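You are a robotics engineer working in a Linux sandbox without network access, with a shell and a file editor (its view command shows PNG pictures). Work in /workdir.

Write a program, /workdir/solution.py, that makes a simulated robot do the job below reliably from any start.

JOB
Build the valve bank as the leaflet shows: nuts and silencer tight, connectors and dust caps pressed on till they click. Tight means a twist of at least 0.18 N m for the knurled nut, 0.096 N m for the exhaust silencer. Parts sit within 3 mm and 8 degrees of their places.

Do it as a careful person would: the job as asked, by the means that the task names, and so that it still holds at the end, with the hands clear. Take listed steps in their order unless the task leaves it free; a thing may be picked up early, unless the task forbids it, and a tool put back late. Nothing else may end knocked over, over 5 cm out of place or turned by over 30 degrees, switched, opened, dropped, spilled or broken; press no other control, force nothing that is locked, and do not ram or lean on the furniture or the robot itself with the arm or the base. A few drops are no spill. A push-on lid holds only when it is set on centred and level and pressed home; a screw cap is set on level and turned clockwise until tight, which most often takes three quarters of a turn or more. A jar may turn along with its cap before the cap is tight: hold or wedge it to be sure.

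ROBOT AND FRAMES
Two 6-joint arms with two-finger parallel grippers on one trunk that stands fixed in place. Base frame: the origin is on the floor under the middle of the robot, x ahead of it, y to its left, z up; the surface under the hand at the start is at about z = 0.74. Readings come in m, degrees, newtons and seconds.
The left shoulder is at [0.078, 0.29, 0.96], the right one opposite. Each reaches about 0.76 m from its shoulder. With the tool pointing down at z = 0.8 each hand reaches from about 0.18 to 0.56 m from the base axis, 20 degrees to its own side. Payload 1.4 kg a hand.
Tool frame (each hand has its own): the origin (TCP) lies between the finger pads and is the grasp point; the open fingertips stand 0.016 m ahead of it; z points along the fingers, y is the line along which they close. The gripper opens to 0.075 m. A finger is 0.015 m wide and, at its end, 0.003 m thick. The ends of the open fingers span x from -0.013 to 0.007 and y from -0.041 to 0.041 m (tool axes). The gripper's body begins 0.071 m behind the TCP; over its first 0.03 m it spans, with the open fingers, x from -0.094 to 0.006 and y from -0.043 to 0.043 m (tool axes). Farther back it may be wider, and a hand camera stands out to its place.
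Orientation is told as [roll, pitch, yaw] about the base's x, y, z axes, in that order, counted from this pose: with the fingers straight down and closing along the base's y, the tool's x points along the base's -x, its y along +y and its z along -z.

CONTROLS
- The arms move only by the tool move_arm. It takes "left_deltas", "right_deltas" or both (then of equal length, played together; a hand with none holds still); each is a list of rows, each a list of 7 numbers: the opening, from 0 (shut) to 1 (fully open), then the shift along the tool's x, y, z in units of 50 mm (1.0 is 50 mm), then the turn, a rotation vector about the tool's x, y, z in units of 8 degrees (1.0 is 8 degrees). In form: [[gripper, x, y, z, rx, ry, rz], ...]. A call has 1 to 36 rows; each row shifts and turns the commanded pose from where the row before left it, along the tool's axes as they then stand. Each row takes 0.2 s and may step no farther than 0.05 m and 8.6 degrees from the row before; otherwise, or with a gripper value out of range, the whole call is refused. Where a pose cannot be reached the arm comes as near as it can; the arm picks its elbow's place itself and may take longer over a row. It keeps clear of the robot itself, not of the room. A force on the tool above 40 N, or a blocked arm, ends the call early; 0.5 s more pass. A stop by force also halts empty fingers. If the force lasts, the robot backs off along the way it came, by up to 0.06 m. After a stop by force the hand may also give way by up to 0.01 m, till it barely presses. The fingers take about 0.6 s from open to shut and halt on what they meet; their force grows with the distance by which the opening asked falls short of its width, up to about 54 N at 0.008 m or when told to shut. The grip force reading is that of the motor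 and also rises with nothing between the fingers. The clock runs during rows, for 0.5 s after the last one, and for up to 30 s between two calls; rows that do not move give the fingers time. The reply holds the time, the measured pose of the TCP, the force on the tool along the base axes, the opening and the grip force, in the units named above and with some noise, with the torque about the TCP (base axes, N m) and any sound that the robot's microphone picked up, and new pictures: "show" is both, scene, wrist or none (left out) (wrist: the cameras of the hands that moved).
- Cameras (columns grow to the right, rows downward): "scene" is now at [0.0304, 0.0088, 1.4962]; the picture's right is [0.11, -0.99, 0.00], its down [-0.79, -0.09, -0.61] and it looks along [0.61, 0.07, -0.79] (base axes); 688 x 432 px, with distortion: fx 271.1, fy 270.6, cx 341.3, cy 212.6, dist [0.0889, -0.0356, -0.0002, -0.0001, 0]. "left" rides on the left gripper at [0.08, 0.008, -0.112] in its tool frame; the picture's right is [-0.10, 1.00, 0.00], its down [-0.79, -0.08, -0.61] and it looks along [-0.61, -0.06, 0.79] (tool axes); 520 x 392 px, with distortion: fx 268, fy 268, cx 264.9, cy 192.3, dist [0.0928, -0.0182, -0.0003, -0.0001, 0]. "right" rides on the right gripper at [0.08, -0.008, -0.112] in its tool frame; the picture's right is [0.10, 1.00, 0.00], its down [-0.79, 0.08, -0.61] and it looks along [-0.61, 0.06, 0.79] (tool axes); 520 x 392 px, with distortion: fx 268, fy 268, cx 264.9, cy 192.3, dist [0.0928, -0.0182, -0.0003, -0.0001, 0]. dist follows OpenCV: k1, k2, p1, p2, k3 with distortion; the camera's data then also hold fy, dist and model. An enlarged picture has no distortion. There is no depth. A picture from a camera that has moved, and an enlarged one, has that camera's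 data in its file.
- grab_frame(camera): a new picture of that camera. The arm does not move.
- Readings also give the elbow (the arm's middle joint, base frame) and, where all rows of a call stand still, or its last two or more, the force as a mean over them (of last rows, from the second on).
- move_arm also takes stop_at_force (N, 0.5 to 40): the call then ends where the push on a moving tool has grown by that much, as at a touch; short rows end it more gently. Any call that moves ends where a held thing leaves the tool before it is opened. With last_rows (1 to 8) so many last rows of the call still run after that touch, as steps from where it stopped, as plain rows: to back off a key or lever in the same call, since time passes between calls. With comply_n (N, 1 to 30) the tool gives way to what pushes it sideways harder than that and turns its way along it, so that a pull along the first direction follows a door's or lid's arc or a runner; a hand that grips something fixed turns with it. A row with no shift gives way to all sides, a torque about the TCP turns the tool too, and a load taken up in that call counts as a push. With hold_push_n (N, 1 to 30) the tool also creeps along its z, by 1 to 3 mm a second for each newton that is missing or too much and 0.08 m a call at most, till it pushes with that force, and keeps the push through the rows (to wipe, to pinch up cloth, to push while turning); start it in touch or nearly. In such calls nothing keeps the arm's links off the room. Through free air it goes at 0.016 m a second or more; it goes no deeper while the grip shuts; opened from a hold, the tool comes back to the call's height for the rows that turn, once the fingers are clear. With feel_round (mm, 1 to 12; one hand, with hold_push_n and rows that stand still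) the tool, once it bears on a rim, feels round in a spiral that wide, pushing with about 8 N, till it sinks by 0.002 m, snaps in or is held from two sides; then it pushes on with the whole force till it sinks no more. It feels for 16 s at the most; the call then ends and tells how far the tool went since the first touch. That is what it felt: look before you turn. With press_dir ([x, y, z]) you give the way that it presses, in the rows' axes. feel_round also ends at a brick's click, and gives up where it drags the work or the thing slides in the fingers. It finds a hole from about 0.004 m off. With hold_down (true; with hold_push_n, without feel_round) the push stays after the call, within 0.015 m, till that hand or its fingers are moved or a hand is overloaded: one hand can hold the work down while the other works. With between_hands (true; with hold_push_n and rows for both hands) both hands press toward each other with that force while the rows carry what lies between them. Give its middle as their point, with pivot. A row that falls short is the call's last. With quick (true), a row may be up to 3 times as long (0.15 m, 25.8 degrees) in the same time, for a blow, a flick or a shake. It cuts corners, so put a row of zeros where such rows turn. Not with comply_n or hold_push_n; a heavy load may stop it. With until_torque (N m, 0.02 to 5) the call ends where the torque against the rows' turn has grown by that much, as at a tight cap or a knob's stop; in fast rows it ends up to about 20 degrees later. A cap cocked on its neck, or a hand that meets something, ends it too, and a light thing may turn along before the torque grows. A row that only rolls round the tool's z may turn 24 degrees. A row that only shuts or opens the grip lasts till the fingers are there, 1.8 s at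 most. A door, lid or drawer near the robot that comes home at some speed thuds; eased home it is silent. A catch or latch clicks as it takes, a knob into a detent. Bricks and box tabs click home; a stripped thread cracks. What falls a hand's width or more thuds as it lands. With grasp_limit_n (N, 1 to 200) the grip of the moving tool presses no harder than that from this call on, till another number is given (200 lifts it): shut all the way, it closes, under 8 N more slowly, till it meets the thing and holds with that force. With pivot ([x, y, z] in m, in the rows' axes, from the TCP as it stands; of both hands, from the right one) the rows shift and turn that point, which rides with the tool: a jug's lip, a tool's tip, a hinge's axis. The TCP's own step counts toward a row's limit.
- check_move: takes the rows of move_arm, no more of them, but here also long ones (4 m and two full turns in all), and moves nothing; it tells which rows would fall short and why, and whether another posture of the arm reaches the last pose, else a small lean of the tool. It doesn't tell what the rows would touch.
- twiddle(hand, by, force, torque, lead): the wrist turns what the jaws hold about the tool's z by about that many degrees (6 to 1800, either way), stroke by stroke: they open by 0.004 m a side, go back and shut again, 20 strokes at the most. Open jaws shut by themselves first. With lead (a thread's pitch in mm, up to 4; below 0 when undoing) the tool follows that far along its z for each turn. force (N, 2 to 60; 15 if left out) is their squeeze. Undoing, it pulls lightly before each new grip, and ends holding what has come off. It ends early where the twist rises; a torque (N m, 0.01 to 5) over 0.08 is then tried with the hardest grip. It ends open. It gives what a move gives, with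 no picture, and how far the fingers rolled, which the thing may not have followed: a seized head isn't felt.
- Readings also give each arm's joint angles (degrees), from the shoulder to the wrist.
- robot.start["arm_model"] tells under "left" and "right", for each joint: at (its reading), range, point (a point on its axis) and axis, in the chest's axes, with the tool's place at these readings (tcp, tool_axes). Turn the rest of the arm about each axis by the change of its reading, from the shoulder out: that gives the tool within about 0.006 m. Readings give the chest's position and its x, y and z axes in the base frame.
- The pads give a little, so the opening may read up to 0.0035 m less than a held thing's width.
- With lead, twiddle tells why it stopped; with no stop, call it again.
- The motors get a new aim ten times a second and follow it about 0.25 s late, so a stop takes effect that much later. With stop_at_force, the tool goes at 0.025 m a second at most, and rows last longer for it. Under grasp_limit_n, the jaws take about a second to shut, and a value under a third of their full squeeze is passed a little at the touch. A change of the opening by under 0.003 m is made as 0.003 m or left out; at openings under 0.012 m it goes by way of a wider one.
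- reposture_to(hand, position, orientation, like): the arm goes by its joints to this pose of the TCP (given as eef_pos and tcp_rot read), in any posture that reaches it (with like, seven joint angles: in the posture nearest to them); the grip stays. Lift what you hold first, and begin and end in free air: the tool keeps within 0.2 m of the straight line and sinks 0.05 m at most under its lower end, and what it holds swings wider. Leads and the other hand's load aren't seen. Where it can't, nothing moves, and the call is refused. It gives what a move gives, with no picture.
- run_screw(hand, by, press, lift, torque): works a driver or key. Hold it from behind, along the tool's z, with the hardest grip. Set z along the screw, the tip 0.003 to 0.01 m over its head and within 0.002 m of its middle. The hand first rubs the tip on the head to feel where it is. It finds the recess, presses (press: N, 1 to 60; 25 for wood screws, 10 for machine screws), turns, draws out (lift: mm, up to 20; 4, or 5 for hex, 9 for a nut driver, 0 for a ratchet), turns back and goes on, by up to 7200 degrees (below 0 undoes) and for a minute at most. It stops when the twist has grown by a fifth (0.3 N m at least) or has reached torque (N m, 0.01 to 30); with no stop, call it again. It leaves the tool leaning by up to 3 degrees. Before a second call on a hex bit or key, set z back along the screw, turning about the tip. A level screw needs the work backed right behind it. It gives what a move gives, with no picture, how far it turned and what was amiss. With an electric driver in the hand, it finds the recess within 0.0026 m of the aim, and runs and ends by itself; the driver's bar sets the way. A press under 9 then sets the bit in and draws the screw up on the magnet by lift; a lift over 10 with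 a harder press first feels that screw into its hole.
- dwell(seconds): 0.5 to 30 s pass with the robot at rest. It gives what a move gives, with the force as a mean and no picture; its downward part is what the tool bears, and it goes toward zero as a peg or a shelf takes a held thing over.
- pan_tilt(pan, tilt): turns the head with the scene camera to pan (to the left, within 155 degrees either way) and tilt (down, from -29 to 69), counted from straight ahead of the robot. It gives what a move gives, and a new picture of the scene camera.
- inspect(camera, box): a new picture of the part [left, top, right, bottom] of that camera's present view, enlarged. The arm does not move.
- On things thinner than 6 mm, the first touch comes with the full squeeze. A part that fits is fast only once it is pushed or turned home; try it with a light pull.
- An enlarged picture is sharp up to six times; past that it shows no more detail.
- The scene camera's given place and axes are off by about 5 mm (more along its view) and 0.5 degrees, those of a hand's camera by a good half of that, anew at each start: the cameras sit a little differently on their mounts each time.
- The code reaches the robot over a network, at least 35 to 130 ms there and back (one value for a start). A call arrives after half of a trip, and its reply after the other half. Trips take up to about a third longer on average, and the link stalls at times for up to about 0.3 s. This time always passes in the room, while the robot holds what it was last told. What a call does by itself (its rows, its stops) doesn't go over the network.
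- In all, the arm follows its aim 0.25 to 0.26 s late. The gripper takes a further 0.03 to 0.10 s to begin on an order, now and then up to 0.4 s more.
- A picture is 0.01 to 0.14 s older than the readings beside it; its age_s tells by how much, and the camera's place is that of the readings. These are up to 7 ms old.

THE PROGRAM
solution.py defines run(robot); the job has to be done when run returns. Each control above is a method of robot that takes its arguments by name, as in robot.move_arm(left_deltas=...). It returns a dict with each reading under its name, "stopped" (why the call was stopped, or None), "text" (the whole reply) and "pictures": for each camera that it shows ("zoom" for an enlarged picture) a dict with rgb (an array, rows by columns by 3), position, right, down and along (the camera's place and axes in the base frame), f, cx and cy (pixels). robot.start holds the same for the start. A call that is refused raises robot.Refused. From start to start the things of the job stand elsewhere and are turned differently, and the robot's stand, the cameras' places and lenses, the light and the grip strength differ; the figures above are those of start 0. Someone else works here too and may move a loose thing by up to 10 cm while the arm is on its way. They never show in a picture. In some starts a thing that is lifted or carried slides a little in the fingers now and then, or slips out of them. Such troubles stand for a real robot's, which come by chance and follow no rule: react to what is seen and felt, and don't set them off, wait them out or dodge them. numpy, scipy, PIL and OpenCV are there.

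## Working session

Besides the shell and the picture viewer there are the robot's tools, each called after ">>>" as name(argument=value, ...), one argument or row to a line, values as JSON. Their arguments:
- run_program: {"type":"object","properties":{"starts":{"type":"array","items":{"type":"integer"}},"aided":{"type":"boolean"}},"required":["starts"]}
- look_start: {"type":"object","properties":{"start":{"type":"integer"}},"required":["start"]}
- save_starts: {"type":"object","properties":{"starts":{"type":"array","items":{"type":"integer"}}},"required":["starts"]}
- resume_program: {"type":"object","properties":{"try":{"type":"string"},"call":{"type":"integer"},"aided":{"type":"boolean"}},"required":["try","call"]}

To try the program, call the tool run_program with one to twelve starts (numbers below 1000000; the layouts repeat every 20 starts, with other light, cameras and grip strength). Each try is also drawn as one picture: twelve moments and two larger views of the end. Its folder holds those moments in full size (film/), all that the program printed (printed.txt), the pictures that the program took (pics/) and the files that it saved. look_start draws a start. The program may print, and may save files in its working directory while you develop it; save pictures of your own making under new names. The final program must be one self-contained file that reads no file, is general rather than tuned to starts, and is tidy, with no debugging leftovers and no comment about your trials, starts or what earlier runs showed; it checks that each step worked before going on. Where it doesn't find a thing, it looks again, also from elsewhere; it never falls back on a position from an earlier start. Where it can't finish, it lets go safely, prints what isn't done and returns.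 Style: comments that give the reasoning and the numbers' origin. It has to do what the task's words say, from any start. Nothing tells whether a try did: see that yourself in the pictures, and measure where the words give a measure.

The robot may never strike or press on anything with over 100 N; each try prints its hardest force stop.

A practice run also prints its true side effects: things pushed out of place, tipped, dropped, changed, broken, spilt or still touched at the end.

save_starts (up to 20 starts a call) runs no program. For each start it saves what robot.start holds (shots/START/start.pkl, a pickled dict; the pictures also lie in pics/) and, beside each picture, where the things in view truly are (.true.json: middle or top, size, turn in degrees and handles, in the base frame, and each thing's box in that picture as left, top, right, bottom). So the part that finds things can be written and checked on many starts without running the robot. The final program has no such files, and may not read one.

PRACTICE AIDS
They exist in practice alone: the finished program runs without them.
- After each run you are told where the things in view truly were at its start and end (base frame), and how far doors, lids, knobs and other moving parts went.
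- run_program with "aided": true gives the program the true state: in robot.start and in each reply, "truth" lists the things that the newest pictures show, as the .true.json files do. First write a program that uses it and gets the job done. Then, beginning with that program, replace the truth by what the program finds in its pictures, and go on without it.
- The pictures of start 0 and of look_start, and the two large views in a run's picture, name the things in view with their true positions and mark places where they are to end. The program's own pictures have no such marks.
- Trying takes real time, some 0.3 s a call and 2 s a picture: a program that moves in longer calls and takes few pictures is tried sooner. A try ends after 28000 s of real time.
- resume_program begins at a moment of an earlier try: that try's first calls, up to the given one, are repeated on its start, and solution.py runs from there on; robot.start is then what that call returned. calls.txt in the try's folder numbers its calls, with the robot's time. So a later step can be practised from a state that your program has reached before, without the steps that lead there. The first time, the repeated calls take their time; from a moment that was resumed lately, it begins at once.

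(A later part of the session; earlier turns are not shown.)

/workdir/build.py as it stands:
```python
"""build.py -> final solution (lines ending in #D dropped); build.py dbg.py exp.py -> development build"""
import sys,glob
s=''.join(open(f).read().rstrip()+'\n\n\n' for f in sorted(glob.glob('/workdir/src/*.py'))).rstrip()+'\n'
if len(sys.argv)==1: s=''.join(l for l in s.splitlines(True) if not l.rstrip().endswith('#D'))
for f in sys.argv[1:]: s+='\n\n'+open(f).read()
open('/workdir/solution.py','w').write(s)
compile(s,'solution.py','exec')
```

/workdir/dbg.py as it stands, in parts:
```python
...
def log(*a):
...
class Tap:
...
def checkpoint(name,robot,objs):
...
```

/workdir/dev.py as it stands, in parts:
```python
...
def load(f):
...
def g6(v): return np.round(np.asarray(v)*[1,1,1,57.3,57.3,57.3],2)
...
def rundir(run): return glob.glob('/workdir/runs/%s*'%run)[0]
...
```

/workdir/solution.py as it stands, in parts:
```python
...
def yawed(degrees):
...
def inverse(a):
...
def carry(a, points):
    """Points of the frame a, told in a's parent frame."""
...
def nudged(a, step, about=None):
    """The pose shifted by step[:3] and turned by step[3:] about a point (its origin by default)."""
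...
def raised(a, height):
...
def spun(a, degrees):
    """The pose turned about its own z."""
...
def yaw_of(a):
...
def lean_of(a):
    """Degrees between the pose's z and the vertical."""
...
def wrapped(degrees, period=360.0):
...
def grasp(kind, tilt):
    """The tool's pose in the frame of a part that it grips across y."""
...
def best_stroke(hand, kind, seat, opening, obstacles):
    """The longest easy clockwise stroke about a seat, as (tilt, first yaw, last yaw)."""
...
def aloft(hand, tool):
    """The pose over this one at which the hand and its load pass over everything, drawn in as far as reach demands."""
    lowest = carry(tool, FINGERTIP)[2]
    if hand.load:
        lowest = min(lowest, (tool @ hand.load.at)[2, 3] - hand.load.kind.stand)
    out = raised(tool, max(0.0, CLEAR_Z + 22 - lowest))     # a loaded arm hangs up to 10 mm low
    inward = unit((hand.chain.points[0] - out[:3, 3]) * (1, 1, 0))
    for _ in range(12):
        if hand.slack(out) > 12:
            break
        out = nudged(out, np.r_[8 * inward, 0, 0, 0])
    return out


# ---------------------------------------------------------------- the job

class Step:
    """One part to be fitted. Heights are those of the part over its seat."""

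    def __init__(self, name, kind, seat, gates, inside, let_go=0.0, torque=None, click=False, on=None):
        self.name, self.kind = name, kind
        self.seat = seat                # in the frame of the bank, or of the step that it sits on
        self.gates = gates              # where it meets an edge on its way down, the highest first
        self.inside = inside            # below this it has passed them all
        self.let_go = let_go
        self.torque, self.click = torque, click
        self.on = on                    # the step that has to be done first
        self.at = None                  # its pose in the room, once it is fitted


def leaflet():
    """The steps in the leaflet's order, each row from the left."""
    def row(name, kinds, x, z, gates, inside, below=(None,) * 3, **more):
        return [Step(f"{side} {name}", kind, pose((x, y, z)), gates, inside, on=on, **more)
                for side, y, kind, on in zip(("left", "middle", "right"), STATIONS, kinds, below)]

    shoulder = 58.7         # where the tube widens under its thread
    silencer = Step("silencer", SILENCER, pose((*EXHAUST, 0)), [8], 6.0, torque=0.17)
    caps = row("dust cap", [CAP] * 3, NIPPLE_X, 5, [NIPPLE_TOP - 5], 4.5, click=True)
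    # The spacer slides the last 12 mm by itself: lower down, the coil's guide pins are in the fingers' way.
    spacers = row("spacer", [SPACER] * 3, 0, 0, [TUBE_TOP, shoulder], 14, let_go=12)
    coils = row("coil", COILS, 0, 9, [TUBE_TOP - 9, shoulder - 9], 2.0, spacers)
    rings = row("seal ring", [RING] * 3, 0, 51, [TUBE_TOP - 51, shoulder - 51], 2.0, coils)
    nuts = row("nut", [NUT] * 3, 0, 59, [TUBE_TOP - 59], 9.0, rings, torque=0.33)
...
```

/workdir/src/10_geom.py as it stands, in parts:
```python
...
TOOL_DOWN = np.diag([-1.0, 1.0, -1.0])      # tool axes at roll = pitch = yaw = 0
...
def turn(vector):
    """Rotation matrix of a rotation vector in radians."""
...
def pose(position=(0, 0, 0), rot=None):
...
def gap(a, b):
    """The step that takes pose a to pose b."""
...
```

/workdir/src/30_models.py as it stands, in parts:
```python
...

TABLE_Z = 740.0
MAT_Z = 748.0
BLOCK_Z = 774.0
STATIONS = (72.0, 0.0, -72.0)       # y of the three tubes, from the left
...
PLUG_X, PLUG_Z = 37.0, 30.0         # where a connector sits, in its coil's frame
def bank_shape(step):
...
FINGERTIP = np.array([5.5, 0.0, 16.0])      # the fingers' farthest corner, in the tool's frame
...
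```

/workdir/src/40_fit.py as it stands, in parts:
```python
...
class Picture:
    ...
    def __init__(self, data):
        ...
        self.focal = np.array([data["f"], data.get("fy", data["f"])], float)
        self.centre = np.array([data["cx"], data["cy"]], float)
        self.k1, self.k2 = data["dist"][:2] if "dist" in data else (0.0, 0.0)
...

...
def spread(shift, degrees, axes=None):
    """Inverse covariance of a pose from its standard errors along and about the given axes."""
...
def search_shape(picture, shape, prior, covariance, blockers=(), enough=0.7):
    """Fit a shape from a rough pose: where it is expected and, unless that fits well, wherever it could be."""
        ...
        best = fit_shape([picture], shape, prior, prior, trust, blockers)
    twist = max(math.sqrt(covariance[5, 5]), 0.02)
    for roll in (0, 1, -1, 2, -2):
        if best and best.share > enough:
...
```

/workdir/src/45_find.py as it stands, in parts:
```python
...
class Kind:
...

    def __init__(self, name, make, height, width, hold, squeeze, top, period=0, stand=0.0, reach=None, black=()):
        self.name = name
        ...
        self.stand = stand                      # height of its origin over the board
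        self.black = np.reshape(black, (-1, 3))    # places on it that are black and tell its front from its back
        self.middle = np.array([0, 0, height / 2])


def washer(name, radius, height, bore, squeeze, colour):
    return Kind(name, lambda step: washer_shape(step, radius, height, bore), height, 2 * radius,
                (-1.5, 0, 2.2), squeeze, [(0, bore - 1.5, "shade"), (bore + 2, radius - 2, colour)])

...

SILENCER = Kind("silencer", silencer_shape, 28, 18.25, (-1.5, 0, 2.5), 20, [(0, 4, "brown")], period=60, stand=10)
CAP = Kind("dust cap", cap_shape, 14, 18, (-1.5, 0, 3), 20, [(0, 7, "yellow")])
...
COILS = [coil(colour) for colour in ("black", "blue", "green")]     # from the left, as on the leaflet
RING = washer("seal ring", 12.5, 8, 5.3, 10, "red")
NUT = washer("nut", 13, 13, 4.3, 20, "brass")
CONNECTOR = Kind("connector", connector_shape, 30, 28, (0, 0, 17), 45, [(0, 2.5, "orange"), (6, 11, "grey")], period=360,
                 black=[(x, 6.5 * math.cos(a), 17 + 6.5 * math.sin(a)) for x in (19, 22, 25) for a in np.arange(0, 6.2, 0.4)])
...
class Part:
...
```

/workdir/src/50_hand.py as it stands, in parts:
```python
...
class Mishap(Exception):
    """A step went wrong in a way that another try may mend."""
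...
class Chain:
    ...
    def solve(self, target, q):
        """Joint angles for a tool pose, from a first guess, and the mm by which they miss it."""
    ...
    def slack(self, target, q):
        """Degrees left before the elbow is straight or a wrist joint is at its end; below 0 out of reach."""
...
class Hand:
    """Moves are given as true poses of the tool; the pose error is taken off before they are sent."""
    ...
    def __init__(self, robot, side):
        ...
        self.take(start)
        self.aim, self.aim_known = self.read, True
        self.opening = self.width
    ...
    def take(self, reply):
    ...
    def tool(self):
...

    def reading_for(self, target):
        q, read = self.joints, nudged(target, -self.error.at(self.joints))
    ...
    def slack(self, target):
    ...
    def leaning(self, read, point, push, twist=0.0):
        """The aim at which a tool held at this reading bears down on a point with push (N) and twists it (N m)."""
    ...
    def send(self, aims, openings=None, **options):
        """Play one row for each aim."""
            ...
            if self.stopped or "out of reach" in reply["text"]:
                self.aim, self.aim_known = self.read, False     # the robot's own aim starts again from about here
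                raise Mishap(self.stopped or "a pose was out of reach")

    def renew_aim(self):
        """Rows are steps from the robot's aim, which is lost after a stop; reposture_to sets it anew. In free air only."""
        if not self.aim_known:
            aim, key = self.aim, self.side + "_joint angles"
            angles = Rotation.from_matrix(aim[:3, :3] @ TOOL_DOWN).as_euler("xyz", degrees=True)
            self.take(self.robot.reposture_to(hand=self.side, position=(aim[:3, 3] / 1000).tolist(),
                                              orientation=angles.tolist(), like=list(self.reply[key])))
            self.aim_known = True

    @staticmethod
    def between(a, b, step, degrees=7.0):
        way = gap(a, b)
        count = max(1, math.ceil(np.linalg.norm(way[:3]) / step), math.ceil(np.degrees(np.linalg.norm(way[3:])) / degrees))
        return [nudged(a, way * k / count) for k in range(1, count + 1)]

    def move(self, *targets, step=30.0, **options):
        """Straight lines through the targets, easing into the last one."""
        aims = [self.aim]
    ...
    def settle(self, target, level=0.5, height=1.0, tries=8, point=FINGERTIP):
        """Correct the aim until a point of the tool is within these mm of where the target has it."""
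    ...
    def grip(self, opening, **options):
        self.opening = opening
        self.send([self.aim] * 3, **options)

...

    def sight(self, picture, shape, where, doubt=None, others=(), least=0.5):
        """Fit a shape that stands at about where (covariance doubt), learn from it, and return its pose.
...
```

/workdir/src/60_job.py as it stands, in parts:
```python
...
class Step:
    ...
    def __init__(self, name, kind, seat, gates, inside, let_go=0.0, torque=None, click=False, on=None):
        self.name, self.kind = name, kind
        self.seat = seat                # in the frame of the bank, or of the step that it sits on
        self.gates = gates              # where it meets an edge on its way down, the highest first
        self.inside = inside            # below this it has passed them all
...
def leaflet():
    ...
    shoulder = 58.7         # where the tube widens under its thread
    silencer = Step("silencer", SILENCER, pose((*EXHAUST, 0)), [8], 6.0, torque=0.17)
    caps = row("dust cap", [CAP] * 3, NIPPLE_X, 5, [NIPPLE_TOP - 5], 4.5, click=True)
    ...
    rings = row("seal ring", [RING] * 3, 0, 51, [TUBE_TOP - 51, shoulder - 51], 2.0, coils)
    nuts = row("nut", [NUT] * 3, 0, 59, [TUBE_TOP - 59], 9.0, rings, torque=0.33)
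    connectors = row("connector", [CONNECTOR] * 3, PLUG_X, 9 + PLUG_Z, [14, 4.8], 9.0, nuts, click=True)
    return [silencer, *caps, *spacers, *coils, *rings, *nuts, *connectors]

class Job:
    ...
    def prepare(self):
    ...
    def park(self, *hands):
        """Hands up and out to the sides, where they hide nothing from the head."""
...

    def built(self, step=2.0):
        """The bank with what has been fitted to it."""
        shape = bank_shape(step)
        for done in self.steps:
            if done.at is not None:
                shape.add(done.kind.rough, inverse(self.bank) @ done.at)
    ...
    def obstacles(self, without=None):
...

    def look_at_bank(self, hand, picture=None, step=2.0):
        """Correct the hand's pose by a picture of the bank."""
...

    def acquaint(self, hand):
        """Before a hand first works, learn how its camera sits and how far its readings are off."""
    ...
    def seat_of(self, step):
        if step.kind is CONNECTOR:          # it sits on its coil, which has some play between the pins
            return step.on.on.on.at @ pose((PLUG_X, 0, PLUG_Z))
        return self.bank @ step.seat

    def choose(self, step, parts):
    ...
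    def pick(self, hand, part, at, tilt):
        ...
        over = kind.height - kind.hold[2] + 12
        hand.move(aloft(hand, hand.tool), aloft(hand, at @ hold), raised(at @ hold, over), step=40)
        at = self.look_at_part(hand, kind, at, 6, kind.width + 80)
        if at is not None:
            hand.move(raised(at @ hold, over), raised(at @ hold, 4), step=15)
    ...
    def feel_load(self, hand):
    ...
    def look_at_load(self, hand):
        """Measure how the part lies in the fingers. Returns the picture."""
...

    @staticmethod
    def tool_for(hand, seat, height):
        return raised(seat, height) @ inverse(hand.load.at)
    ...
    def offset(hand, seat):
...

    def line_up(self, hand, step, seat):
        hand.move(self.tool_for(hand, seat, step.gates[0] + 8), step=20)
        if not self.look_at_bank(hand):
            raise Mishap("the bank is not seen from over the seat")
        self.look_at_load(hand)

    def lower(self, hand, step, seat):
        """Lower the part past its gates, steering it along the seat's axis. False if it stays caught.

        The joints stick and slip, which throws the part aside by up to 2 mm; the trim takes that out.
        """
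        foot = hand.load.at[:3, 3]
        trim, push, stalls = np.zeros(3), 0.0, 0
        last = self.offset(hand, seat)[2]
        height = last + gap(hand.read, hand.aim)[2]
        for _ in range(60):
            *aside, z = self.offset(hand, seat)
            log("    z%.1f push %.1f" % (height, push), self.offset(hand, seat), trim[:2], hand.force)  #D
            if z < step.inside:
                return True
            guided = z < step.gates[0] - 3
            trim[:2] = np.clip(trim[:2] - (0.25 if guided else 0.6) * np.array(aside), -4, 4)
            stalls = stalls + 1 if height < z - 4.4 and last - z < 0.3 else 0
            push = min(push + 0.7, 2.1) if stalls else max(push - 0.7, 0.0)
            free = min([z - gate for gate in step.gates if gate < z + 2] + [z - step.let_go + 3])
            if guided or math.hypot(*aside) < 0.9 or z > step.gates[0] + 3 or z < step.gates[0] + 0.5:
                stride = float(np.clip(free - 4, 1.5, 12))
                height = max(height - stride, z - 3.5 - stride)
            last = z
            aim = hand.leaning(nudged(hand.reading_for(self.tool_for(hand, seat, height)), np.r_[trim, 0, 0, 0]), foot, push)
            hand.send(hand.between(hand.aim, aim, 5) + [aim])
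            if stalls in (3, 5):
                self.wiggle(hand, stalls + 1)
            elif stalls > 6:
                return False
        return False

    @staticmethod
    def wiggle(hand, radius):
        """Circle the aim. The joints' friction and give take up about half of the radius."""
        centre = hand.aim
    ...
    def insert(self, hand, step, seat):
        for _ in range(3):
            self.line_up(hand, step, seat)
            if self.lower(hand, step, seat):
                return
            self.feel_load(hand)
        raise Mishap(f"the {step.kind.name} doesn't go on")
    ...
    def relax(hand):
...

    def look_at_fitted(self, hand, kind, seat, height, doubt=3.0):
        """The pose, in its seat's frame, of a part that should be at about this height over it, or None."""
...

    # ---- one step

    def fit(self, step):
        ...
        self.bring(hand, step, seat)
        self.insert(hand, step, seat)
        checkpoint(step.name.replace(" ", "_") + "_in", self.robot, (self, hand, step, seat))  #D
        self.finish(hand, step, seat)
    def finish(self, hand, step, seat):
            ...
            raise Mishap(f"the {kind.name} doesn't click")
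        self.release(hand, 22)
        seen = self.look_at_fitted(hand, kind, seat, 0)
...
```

```bash
cd /workdir && cat > t25.py <<'E'
from dev import *
for d in sys.argv[1:]:
  d=rundir(d);f=open(d+'/aims.pkl','rb');R={'left':[],'right':[]}
  st=pickle.load(open('shots/%d/start.pkl'%(int(d.split('start')[1])%20),'rb'))
  class Rb: start=st
  H={s:Hand(Rb,s) for s in('left','right')}
  while 1:
    try: n,side,aim,read,q,F,T,w,tool=pickle.load(f)
    except EOFError: break
    R[side].append([n,w,*np.degrees(q),*np.degrees(H[side].chain.solve(aim,q)[0])])
  for s in R:
    a=np.array(R[s]);a=a[(a[:,0]<690)&((a[:,0]>190)|(s=='left'))];q=a[:,2:8];aim=a[:,8:14];lag=aim-q
    dq=np.diff(q,axis=0);da=np.diff(aim,axis=0);lag=lag[1:];ok=(np.abs(lag).max(1)<2)&(np.abs(np.roll(lag,1,0)).max(1)<2)&(a[1:,1]<34)
    print(d,s,ok.sum())
    for j in range(6):
        o=[]
        for name,m in (('+big',dq[:,j]>1.5),('+',(dq[:,j]>0.1)&(dq[:,j]<1.5)),('stuck',np.abs(dq[:,j])<0.05),('-',(dq[:,j]<-0.1)&(dq[:,j]>-1.5)),('-big',dq[:,j]<-1.5)):
            x=lag[ok&m,j];o.append('%s %5.2f±%.2f(%d)'%(name,np.median(x),1.48*np.median(abs(x-np.median(x))),len(x)) if len(x) else '')
        print('  j%d'%j,*o)
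E
python3 t25.py 019_start2 019_start4
```

```text
/workdir/runs/019_start2 left 118
  j0 +big  0.10±0.11(6) + -0.11±0.22(5) stuck -0.02±0.05(78) -  0.09±0.08(8) 
  j1 +big  0.72±0.69(6) +  0.16±0.20(44) stuck  0.38±0.49(25) -  1.04±0.27(14) -big -0.21±0.24(6)
  j2 +big -0.86±1.42(3) +  0.35±0.40(69) stuck -1.01±0.61(16) - -0.38±0.62(17) -big -0.50±1.07(6)
  j3 +big -0.00±0.60(12) +  0.07±0.41(9) stuck  0.26±0.53(10) - -0.36±0.81(70) -big -0.79±0.11(12)
  j4 +big  0.20±0.22(6) +  0.08±0.22(6) stuck  0.04±0.14(83) - -0.10±0.06(3) 
  j5 +big  0.12±0.07(6) + -0.03±0.13(8) stuck -0.03±0.06(70) -  0.01±0.16(3) 
/workdir/runs/019_start2 right 51
  j0 +big  0.11±0.09(3) +  0.13±0.04(4) stuck  0.04±0.11(23) -  0.08±0.01(2) -big -0.05±0.38(2)
  j1 +big  0.16±0.25(5) +  0.12±0.30(16) stuck  0.13±0.18(11) - -0.54±0.03(3) -big -0.34±0.64(6)
  j2 +big -0.10±0.69(5) +  0.36±0.41(17) stuck  0.28±0.19(12) -  0.14±0.36(9) -big -0.19±0.62(5)
  j3 +big  0.33±0.27(10) + -0.17±0.14(5) stuck -0.14±0.58(8) - -0.26±0.33(23) -big  0.15±0.12(5)
  j4 +big  0.07±0.08(3) + -0.04±0.14(5) stuck  0.01±0.10(27) -  0.13±0.07(2) -big -0.16±0.04(2)
  j5 +big  0.13±0.09(3) +  0.13±0.15(4) stuck  0.11±0.12(24) -  0.11±0.00(1) -big -0.25±0.53(2)
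/workdir/runs/019_start4 left 114
  j0 +big  0.04±0.06(6) + -0.02±0.14(6) stuck  0.09±0.08(60) - -0.00±0.07(11) 
  j1 +big  0.16±0.44(6) +  0.25±0.13(40) stuck  0.20±0.25(36) -  0.17±0.22(7) -big -0.43±0.27(6)
  j2 +big -0.03±0.46(4) +  0.02±0.33(68) stuck  0.09±0.32(15) - -0.18±0.30(13) -big  0.15±0.42(6)
  j3 +big -0.25±0.42(12) + -0.29±0.32(4) stuck -0.28±0.29(9) - -0.24±0.38(71) -big -0.69±0.22(11)
  j4 +big  0.30±0.22(6) +  0.09±0.23(6) stuck  0.22±0.14(68) -  0.16±0.12(6) 
  j5 +big -0.01±0.23(6) +  0.07±0.12(8) stuck  0.06±0.13(58) -  0.07±0.13(10) 
/workdir/runs/019_start4 right 57
  j0 +big  0.16±0.06(5) +  0.14±0.04(4) stuck  0.00±0.16(28) -  0.09±0.07(10) -big -0.00±0.00(1)
  j1 +big -0.09±0.11(6) +  0.05±0.60(16) stuck -0.10±0.51(16) - -0.73±0.55(8) -big -0.60±0.35(5)
  j2 +big  0.66±0.69(6) +  0.93±0.69(18) stuck  0.51±0.45(9) -  0.46±0.73(10) -big  0.52±0.58(10)
  j3 +big -0.02±0.40(13) + -0.50±0.42(6) stuck -0.22±0.33(4) - -0.21±0.55(26) -big -0.22±0.44(5)
  j4 +big -0.48±0.24(5) + -0.20±0.00(1) stuck -0.01±0.08(33) -  0.14±0.05(4) -big  0.19±0.00(1)
  j5 +big  0.07±0.43(5) + -0.10±0.05(5) stuck -0.11±0.14(30) -  0.02±0.15(5) -big  0.02±0.00(1)
```

```bash
cd /workdir && cat > t26.py <<'E'
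from dev import *
for run in ('019_start2','019_start4'):
  f=open(rundir(run)+'/calls.pkl','rb');calls=[]
  while 1:
    try: calls.append(pickle.load(f))
    except EOFError: break
  def rd(r): return pose(1000*np.array(r['right_eef_pos']),Rotation.from_euler('xyz',r['right_tcp_rot'],degrees=True).as_matrix()@TOOL_DOWN)
  st=pickle.load(open('shots/%s/start.pkl'%run[-1],'rb'))
  def play(fn):
    A=rd(st);out={}
    for n,name,k,r in calls:
        for row in k.get('right_deltas',[]): A=fn(A,np.array(row[1:]))
        if 'right_deltas' in k: out[n]=(A,rd(r))
    return out
  ex=lambda A,v: A@pose(v[:3]*50,turn(np.radians(v[3:]*8)))
  E=play(ex);ns=sorted(E)
  V={'r4':play(lambda A,v:ex(A,v.round(4))),'r3':play(lambda A,v:ex(A,v.round(3))),'r2':play(lambda A,v:ex(A,v.round(2)))}
  for n0 in (200,270,700,960,1110):
    w=[n for n in ns if n0<=n<n0+14]
    if w: print(run,n0,'obs',g6(np.median([gap(*E[n]) for n in w],axis=0)),*['%s %s'%(k,g6(gap(E[w[0]][0],v[w[0]][0]))) for k,v in V.items() if k!='r2'])
E
python3 t26.py
```

```text
019_start2 200 obs [ 1.29  0.68  2.19  0.06 -0.06  0.02] r4 [-0.03 -0.02  0.01  0.01  0.    0.01] r3 [-0.52 -0.78 -0.03 -0.07 -0.12  0.19]
019_start2 270 obs [ 2.1   0.68  3.69  0.19 -0.41 -0.01] r4 [-0.03  0.02  0.02  0.02 -0.    0.  ] r3 [-0.09 -0.73  0.27 -0.03 -0.17  0.24]
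019_start2 700 obs [ 0.76 -1.64 -1.27 -0.13  0.03 -0.08] r4 [-0.01  0.01 -0.02  0.01 -0.01 -0.  ] r3 [ 0.72 -0.54  0.3  -0.07 -0.12  0.29]
019_start2 960 obs [ 0.23 -5.74 -2.97  0.04  0.59 -0.02] r4 [-0.1  -0.08  0.04 -0.   -0.02 -0.01] r3 [-0.04 -1.48 -0.08 -0.25 -0.15  0.01]
019_start2 1110 obs [ 0.34 -5.47  0.69  0.01  0.45  0.2 ] r4 [-0.08 -0.08  0.   -0.   -0.02 -0.01] r3 [-0.27 -1.44 -1.23 -0.22 -0.17 -0.03]
019_start4 200 obs [ 3.64  0.06  3.49  0.09 -0.05 -0.02] r4 [-0.05  0.08  0.09  0.   -0.02  0.01] r3 [-0.35 -0.61  0.18 -0.09 -0.11  0.06]
019_start4 270 obs [ 3.11  3.25  3.92  0.66 -0.72 -0.05] r4 [-0.01  0.09  0.12  0.   -0.01  0.01] r3 [-0.01 -0.97  0.77 -0.09 -0.05 -0.03]
019_start4 700 obs [ 1.62 -0.28  1.99 -0.06 -0.45 -0.18] r4 [-0.05  0.06  0.06 -0.   -0.    0.  ] r3 [-0.28 -0.62  0.39 -0.05 -0.09 -0.03]
019_start4 960 obs [ 1.31 -1.26  4.08 -0.41 -0.72 -0.15] r4 [ 0.01  0.06  0.11  0.   -0.01  0.02] r3 [-1.32 -0.83 -0.44 -0.    0.25  0.05]
019_start4 1110 obs [ 1.22 -3.38  5.71 -0.29 -0.63 -0.03] r4 [ 0.12  0.05  0.05  0.   -0.01  0.03] r3 [-0.72 -1.12  0.49 -0.14  0.45  0.15]
```

```bash
cd /workdir && python3 - <<'E'
def sub(f,a,b,n=1):
    s=open(f).read();assert s.count(a)>=1,(f,a);open(f,'w').write(s.replace(a,b) if n==0 else s.replace(a,b,n))
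sub('src/30_models.py','TABLE_Z = 740.0','TABLE_Z = 744.0');sub('src/30_models.py','BLOCK_Z = 774.0','BLOCK_Z = 778.0')
sub('src/40_fit.py','self.centre = np.array([data["cx"], data["cy"]], float)','self.centre = np.array([data["cx"], data["cy"]]) - 0.5      # cx and cy count from the first pixel\'s corner')
sub('src/40_fit.py','''    twist = max(math.sqrt(covariance[5, 5]), 0.02)
    for roll in (0, 1, -1, 2, -2):''','''    twist = math.sqrt(covariance[5, 5])
    for roll in (0, 1, -1, 2, -2) if twist > 0.015 else (0,):''')
s=open('src/50_hand.py').read()
a=s.index('    def renew_aim');b=s.index('    @staticmethod\n    def between')
s=s[:a]+'''    def renew_aim(self):
        """Set the robot's aim anew, in free air.

        Rows are steps from that aim, which can't be read. It is lost after a stop, and over some
        hundred calls it creeps millimetres away from the one reckoned here.
        """
        before = gap(self.read, self.aim)  #D
        angles = Rotation.from_matrix(self.aim[:3, :3] @ TOOL_DOWN).as_euler("xyz", degrees=True)
        try:
            self.take(self.robot.reposture_to(hand=self.side, position=(self.aim[:3, 3] / 1000).tolist(),
                                              orientation=angles.tolist(), like=list(self.reply[self.side + "_joint angles"])))
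        except self.robot.Refused as refusal:
            log("  REFUSED renew", refusal)  #D
            pass                            # the old aim still serves; the next renewal mends it
        log("  renew", g6(before), g6(gap(self.read, self.aim)))  #D

'''+s[b:]
s=s.replace("self.aim, self.aim_known = self.read, False     #","self.aim = self.read        #").replace("self.aim, self.aim_known = self.read, True","self.aim = self.read")
s=s.replace("        self.send([self.aim] * 3, **options)","        self.send([self.aim] * 2, **options)")
s=s.replace("def between(a, b, step, degrees=7.0):","def between(a, b, step, degrees=8.0):")
s=s.replace("    def sight(self, picture, shape, where, doubt=None, others=(), least=0.5):","    def sight(self, picture, shape, where, doubt=None, others=(), least=0.5):")
s=s.replace('''    def reading_for(self''','''    def twist(self, point):
        """The torque (N m) that resists a clockwise turn about the vertical through a point of the room."""
        return self.torque[2] + np.cross(self.tool[:3, 3] - point, self.force)[2] / 1000

    def reading_for(self''')
open('src/50_hand.py','w').write(s)

s=open('src/60_job.py').read()
s=s.replace('''    def built(self, step=2.0):
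        """The bank with what has been fitted to it."""
        shape = bank_shape(step)
        for done in self.steps:
            if done.at is not None:''','''    def built(self, without=None):
        """The bank with what has been fitted to it."""
        shape = bank_shape(1.5)
        for done in self.steps:
            if done.at is not None and done is not without:''')
a=s.index('    def look_at_bank');b=s.index('    def acquaint')
s=s[:a]+'''    def look_at_bank(self, hand, others=()):
        """Correct the hand's pose by a picture of the bank; others are things that may hide it."""
        before = hand.tool  #D
        seen = hand.sight(hand.picture(), self.built(), self.bank, others=others, least=0.42)
        log("  bank p%d" % self.robot.pics, seen is not None, round(hand.last_fit.share, 2), hand.last_fit.count, g6(gap(before, hand.tool)))  #D
        return seen is not None

'''+s[b:]
s=s.replace('''        hand.move(aloft(hand, hand.tool), aloft(hand, at @ hold), raised(at @ hold, over), step=40)
''','''        hand.move(aloft(hand, hand.tool), aloft(hand, at @ hold), raised(at @ hold, over), step=40)
        hand.renew_aim()
''')
a=s.index('    def line_up');b=s.index('    @staticmethod\n    def wiggle')
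s=s[:a]+'''    def line_up(self, hand, step, seat):
        """Look from close over the seat. Returns the seat, which for a connector goes by how its coil stands."""
        hand.move(self.tool_for(hand, seat, step.gates[0] + 10), step=20)
        if not self.look_at_bank(hand):
            raise Mishap("the bank is not seen from over the seat")
        if step.base:
            self.measure_again(hand, step.base)
            seat = self.seat_of(step)
        self.look_at_load(hand)
        return seat

    def lower(self, hand, step, seat):
        """Lower the part past its gates, steering it along the seat's axis. False if it stays caught.

        A load pulls the arm up to 6 mm aside, and the joints stick and slip; the trim takes that out.
        """
        foot = hand.load.at[:3, 3]
        trim, push, stalls, waits = np.zeros(3), 0.0, 0, 0
        last = self.offset(hand, seat)[2]
        height = last + gap(hand.read, hand.aim)[2]
        for _ in range(50):
            *aside, z = self.offset(hand, seat)
            log("    z%.1f push %.1f" % (height, push), self.offset(hand, seat), trim[:2], hand.force)  #D
            if z < step.inside:
                return True
            # Once it is on the tube or in the hole, these guide it.
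            guided = z < step.gates[0] - 3
            trim[:2] = np.clip(trim[:2] - (0.2 if guided else 0.65) * np.array(aside), -10, 10)
            stalls = stalls + 1 if height < z - 4.4 and last - z < 0.3 else 0
            push = min(push + 0.7, 2.1) if stalls else max(push - 0.7, 0.0)
            waits += 1
            if guided or waits > 4 or math.hypot(*aside) < 0.9 + 0.5 * max(0.0, z - step.gates[0] - 3):
                free = min([z - gate for gate in step.gates if gate < z + 2] + [z - step.let_go + 3])
                stride = float(np.clip(free - 4, 1.5, 12))
                height, waits = max(height - stride, z - 3.5 - stride), min(waits, 3)
            last = z
            aim = nudged(hand.reading_for(self.tool_for(hand, seat, height)), np.r_[trim, 0, 0, 0])
            aim = hand.leaning(aim, foot, push)
            hand.send(hand.between(hand.aim, aim, 5) + [aim])
            if stalls in (3, 5):
                self.wiggle(hand, stalls + 1)
            elif stalls > 6:
                break
        return False

'''+s[b:]
s=s.replace('''            self.line_up(hand, step, seat)
            if self.lower(hand, step, seat):
                return
''','''            seat = self.line_up(hand, step, seat)
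            if self.lower(hand, step, seat):
                return seat
''').replace("        self.insert(hand, step, seat)\n","        seat = self.insert(hand, step, seat)\n")
s=s.replace('''        if step.kind is CONNECTOR:          # it sits on its coil, which has some play between the pins
            return step.on.on.on.at @ pose((PLUG_X, 0, PLUG_Z))
        return self.bank @ step.seat
''','''        return (step.base.at if step.base else self.bank) @ step.seat
''')
s=s.replace('''        self.seat = seat                # in the frame of the bank, or of the step that it sits on
''','''        self.seat = seat                # in the frame of the bank, or of the base's part
        self.base = None
''')
s=s.replace('''    connectors = row("connector", [CONNECTOR] * 3, PLUG_X, 9 + PLUG_Z, [14, 4.8], 9.0, nuts, click=True)
''','''    connectors = row("connector", [CONNECTOR] * 3, 0, 0, [14, 4.8], 9.0, nuts, click=True)
    for connector, base in zip(connectors, coils):      # a coil has some play between its pins
        connector.base, connector.seat = base, pose((PLUG_X, 0, PLUG_Z))
''')
s=s.replace("torque=0.17","torque=0.22").replace("torque=0.33","torque=0.34")
a=s.index('    def look_at_fitted');b=s.index('    # ---- one step')
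s=s[:a]+'''    def look_at_fitted(self, hand, step, at, doubt):
        """The pose of the step's part, which should be at at, within doubt mm of height; None if it isn't there."""
        kind, back = step.kind, inverse(hand.camera)
        picture = hand.picture(carry(at, kind.middle), kind.width + 50)
        covariance = np.linalg.inv(spread((0.6, 0.6, doubt), (2, 2, 8 if kind.period else 0.01), back[:3, :3]))
        blockers = hand.blockers() + [(self.built(without=step), back @ self.bank, -0.3)]
        fit = search_shape(picture, kind.shape, inverse(hand.camera) @ at, covariance, blockers)
        seen = inverse(self.seat_of(step)) @ hand.camera @ fit.at  #D
        log("  fitted p%d" % self.robot.pics, step.name, round(fit.share, 2), fit.count, seen[:3, 3], "lean %.1f yaw %.1f" % (lean_of(seen), yaw_of(seen)))  #D
        return hand.camera @ fit.at if fit.share > 0.5 and fit.count > 30 else None

    def measure_again(self, hand, step):
        seen = self.look_at_fitted(hand, step, step.at, 0.5)
        step.at = step.at if seen is None else seen

'''+s[b:]
a=s.index('        self.release(hand, 22)')
s=s[:a]+'''        if hand.load:
            seat = pose(seat[:3, 3], yawed(yaw_of(hand.tool @ hand.load.at))) if step.torque else seat
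        self.release(hand, 22)
        self.look_at_bank(hand, [(kind.rough, seat)])
        seen = self.look_at_fitted(hand, step, seat, 3.0)
        if seen is None or seen[2, 3] - seat[2, 3] > 1.5 or lean_of(seen) > 5:
            log("NOT SEATED")  #D
            seen = seat  #D
        step.at = seen if kind in COILS else pose(seat[:3, 3], yawed(yaw_of(seen)))
        if kind is NUT:                     # the nut has pulled the coil upright
            self.measure_again(hand, step.on.on)

    # ---- screwing

    def screw(self, hand, step, seat):
        """Turn the held part clockwise, stroke by stroke, till it takes the step's torque."""
        kind = step.kind
        opening = kind.width + 14
        tilt, first, last = best_stroke(hand, kind, seat, opening, self.obstacles())
        if kind.period:                     # whole sixths of a turn bring the fingers back onto flats
            first = last + (first - last + 10) // kind.period * kind.period
        log("  stroke", tilt, first, last)  #D
        hold, axis = raised(grasp(kind, tilt), kind.height / 10 if kind is NUT else 0.5), pose(seat[:3, 3])
        height = self.offset(hand, seat)[2]
        yaw = yaw_of(hand.tool @ hand.load.at)
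        end = max(last, yaw - 100)
        while end < yaw and hand.slack(self.tool_for(hand, spun(axis, end), height)) < 10:
            end += 10
        idle = []
        for stroke in range(40):
            reached, tight = self.stroke(hand, step, axis, yaw, end, height, idle)
            if tight:
                return
            height = max(height - kind.pitch * (yaw - reached) / 360, 0.0)
            self.relax(hand)
            hand.load = None
            hand.grip(opening)
            hand.move(*[spun(raised(axis, height), a) @ hold for a in np.linspace(reached, first, 2 + int(abs(first - reached) / 8))[1:]])
            yaw = first
            if stroke % 4 == 0 or height < 2.2:
                hand.renew_aim()
                at = spun(raised(axis, height), reached)
                self.look_at_bank(hand, [(kind.rough, at)])
                seen = self.look_at_fitted(hand, step, at, 1.5)
                if seen is None:
                    raise Mishap(f"the {kind.name} is not on its thread")
                height, reached = seen[2, 3] - axis[2, 3], yaw_of(seen)
            if kind.period:
                yaw += wrapped(reached - first + 15, kind.period) - 15
            at = spun(raised(axis, height), yaw)
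            if abs(yaw - first) > 3:
                hand.move(at @ hold)
            settled = hand.settle(at @ hold, 1.5, 1.8, 4)
            log("   settle", settled, "[%d]" % self.robot.n, carry(at @ hold, FINGERTIP) - carry(hand.tool, FINGERTIP))  #D
            hand.grip(0, grasp_limit_n=kind.squeeze)
            hand.load, end = Part(kind, inverse(hand.tool) @ at), last
            self.feel_load(hand)
            checkpoint(step.name.replace(" ", "_") + "_s%d" % stroke, self.robot, (self, hand, step, seat, axis, yaw, end, height, idle))  #D
        raise Mishap(f"the {kind.name} doesn't get tight")

    def stroke(self, hand, step, axis, yaw, end, height, idle):
        """Turn the held part from yaw to end. Returns the yaw reached and whether it is tight.

        The torque grows by 0.04 N m a degree once the part is home. The light grip of the long turns
        slips at about the torque that is wanted; the last of it is given with a firm one, in small steps.
        """
        twist, firm = 0.0, False
        while yaw > end + 1:
            snug = twist > 0.12
            if snug and not firm:
                hand.grip(0, grasp_limit_n=45)
                firm = True
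            way = min(yaw - end, 2.5 if snug else 8 if firm else 20 if height < 1.2 else 180)
            z = self.offset(hand, axis)[2]
            aims = [hand.leaning(hand.reading_for(self.tool_for(hand, spun(axis, a), z)), hand.load.at[:3, 3], 2.0)
                    for a in np.linspace(yaw, yaw - way, 1 + math.ceil(way / 7.8))[1:]]
            hand.send(hand.between(hand.aim, aims[0], 10) + aims[1:] + aims[-1:])
            yaw -= way
            # The joints' own friction shows in the torque; it is what the free turns took.
            if height > 2.5:
                idle.append(hand.twist(axis[:3, 3]))
            twist = hand.twist(axis[:3, 3]) - (np.median(idle) if idle else 0.1)
            lag = np.degrees(hand.chain.solve(hand.aim, hand.joints)[0] - hand.joints)  #D
            log("     %.0f" % yaw, self.offset(hand, axis), "tz %.2f raw %.2f twist %.2f" % (hand.torque[2], hand.twist(axis[:3, 3]), twist), "lag", lag[3:], hand.force, "w %.1f" % hand.width)  #D
            if twist > step.torque and firm:
                return yaw, True
        return yaw, False
'''
open('src/60_job.py','w').write(s)

s=open('src/45_find.py').read()
s=s.replace("stand=0.0, reach=None, black=()","stand=0.0, pitch=0.0, black=()").replace("        self.black =","        self.pitch = pitch                      # of its thread\n        self.black =")
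s=s.replace("def washer(name, radius, height, bore, squeeze, colour):","def washer(name, radius, height, bore, squeeze, colour, pitch=0.0):").replace("(bore + 2, radius - 2, colour)])","(bore + 2, radius - 2, colour)], pitch=pitch)")
s=s.replace('period=60, stand=10)','period=60, stand=10, pitch=1.0)').replace('NUT = washer("nut", 13, 13, 4.3, 20, "brass")','NUT = washer("nut", 13, 13, 4.3, 25, "brass", pitch=1.25)')
open('src/45_find.py','w').write(s)
E
cat > exp10.py <<'E'
def overturn(job,step,hand):
    kind=step.kind;seat=job.seat_of(step);tilt,first,last=best_stroke(hand,kind,seat,kind.width+14,job.obstacles())
    yaw=30+(wrapped(yaw_of(step.at)-30,60) if kind.period else 0);axis=pose(seat[:3,3]);at=spun(axis,yaw);hold=grasp(kind,tilt);hand.opening=kind.width+14
    hand.move(aloft(hand,hand.tool),aloft(hand,at@hold),raised(at@hold,30));hand.renew_aim();job.look_at_bank(hand)
    hand.move(at@hold,step=10);hand.settle(at@hold,1,1);hand.grip(0,grasp_limit_n=200);hand.load=Part(kind,inverse(hand.tool)@at)
    try:
        for y in np.arange(yaw-3,yaw-50,-3):
            a=hand.reading_for(job.tool_for(hand,spun(axis,y),0));hand.send(hand.between(hand.aim,a,10)+[a]);log('   over %.0f twist %.2f w %.1f'%(y,hand.twist(axis[:3,3]),hand.width),hand.sounds)
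    except Mishap as e: log(e)
    job.release(hand,30)
def run(robot):
    robot=Tap(robot);job=Job(robot);job.prepare();checkpoint('start',robot,job)
    for step in job.steps:
        log('====',step.name,'[%d]'%robot.n,max(h.reply['clock'] for h in job.hands))
        job.fit(step);checkpoint(step.name.replace(' ','_'),robot,job)
    job.hands[1].sounds.clear()
    overturn(job,job.steps[0],job.hands[1]);overturn(job,job.steps[15],job.hands[1])
    job.park(*job.hands)
E
python3 build.py dbg.py exp10.py; grep -n "def stroke" -B2 -A3 solution.py | head; python3 t20.py | cut -c1-150
```

```text
1453-        raise Mishap(f"the {kind.name} doesn't get tight")
1454-
1455:    def stroke(self, hand, step, axis, yaw, end, height, idle):
1456-        """Turn the held part from yaw to end. Returns the yaw reached and whether it is tight.
1457-
1458-        The torque grows by 0.04 N m a degree once the part is home. The light grip of the long turns
runs/018_start0 17 2.4 sil41 dus spa spa spa bla-25 blu-25 gre-25 sea sea sea nut nut nut con8 con8 con8 [0.36 0.38 0.61]
runs/018_start11 19 2.5 sil32 dus dus dus spa spa spa bla10 blu10 gre10 sea sea sea nut nut nut con4 con3 con3 [0.6 0.6]
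runs/018_start12 19 2.7 sil4 dus dus dus spa spa spa bla-4 blu-4 gre-4 sea sea sea nut nut nut con33 con32 con33 [0.39 0.4 ]
runs/018_start15 14 2.0 sil30 spa bla8 blu7 gre7 sea sea sea nut nut nut con0 con0 con1 [0.38 0.38 0.57]
runs/018_start4 18 2.6 sil29 dus dus dus spa spa bla16 blu16 gre16 sea sea sea nut nut nut con-6 con-7 con-7 [0.37 0.37 0.38 0.39]
runs/018_start7 19 2.4 sil-5 dus dus dus spa spa spa bla11 blu13 gre13 sea sea sea nut nut nut con23 con24 con24 [0.36 0.36 0.54]
```

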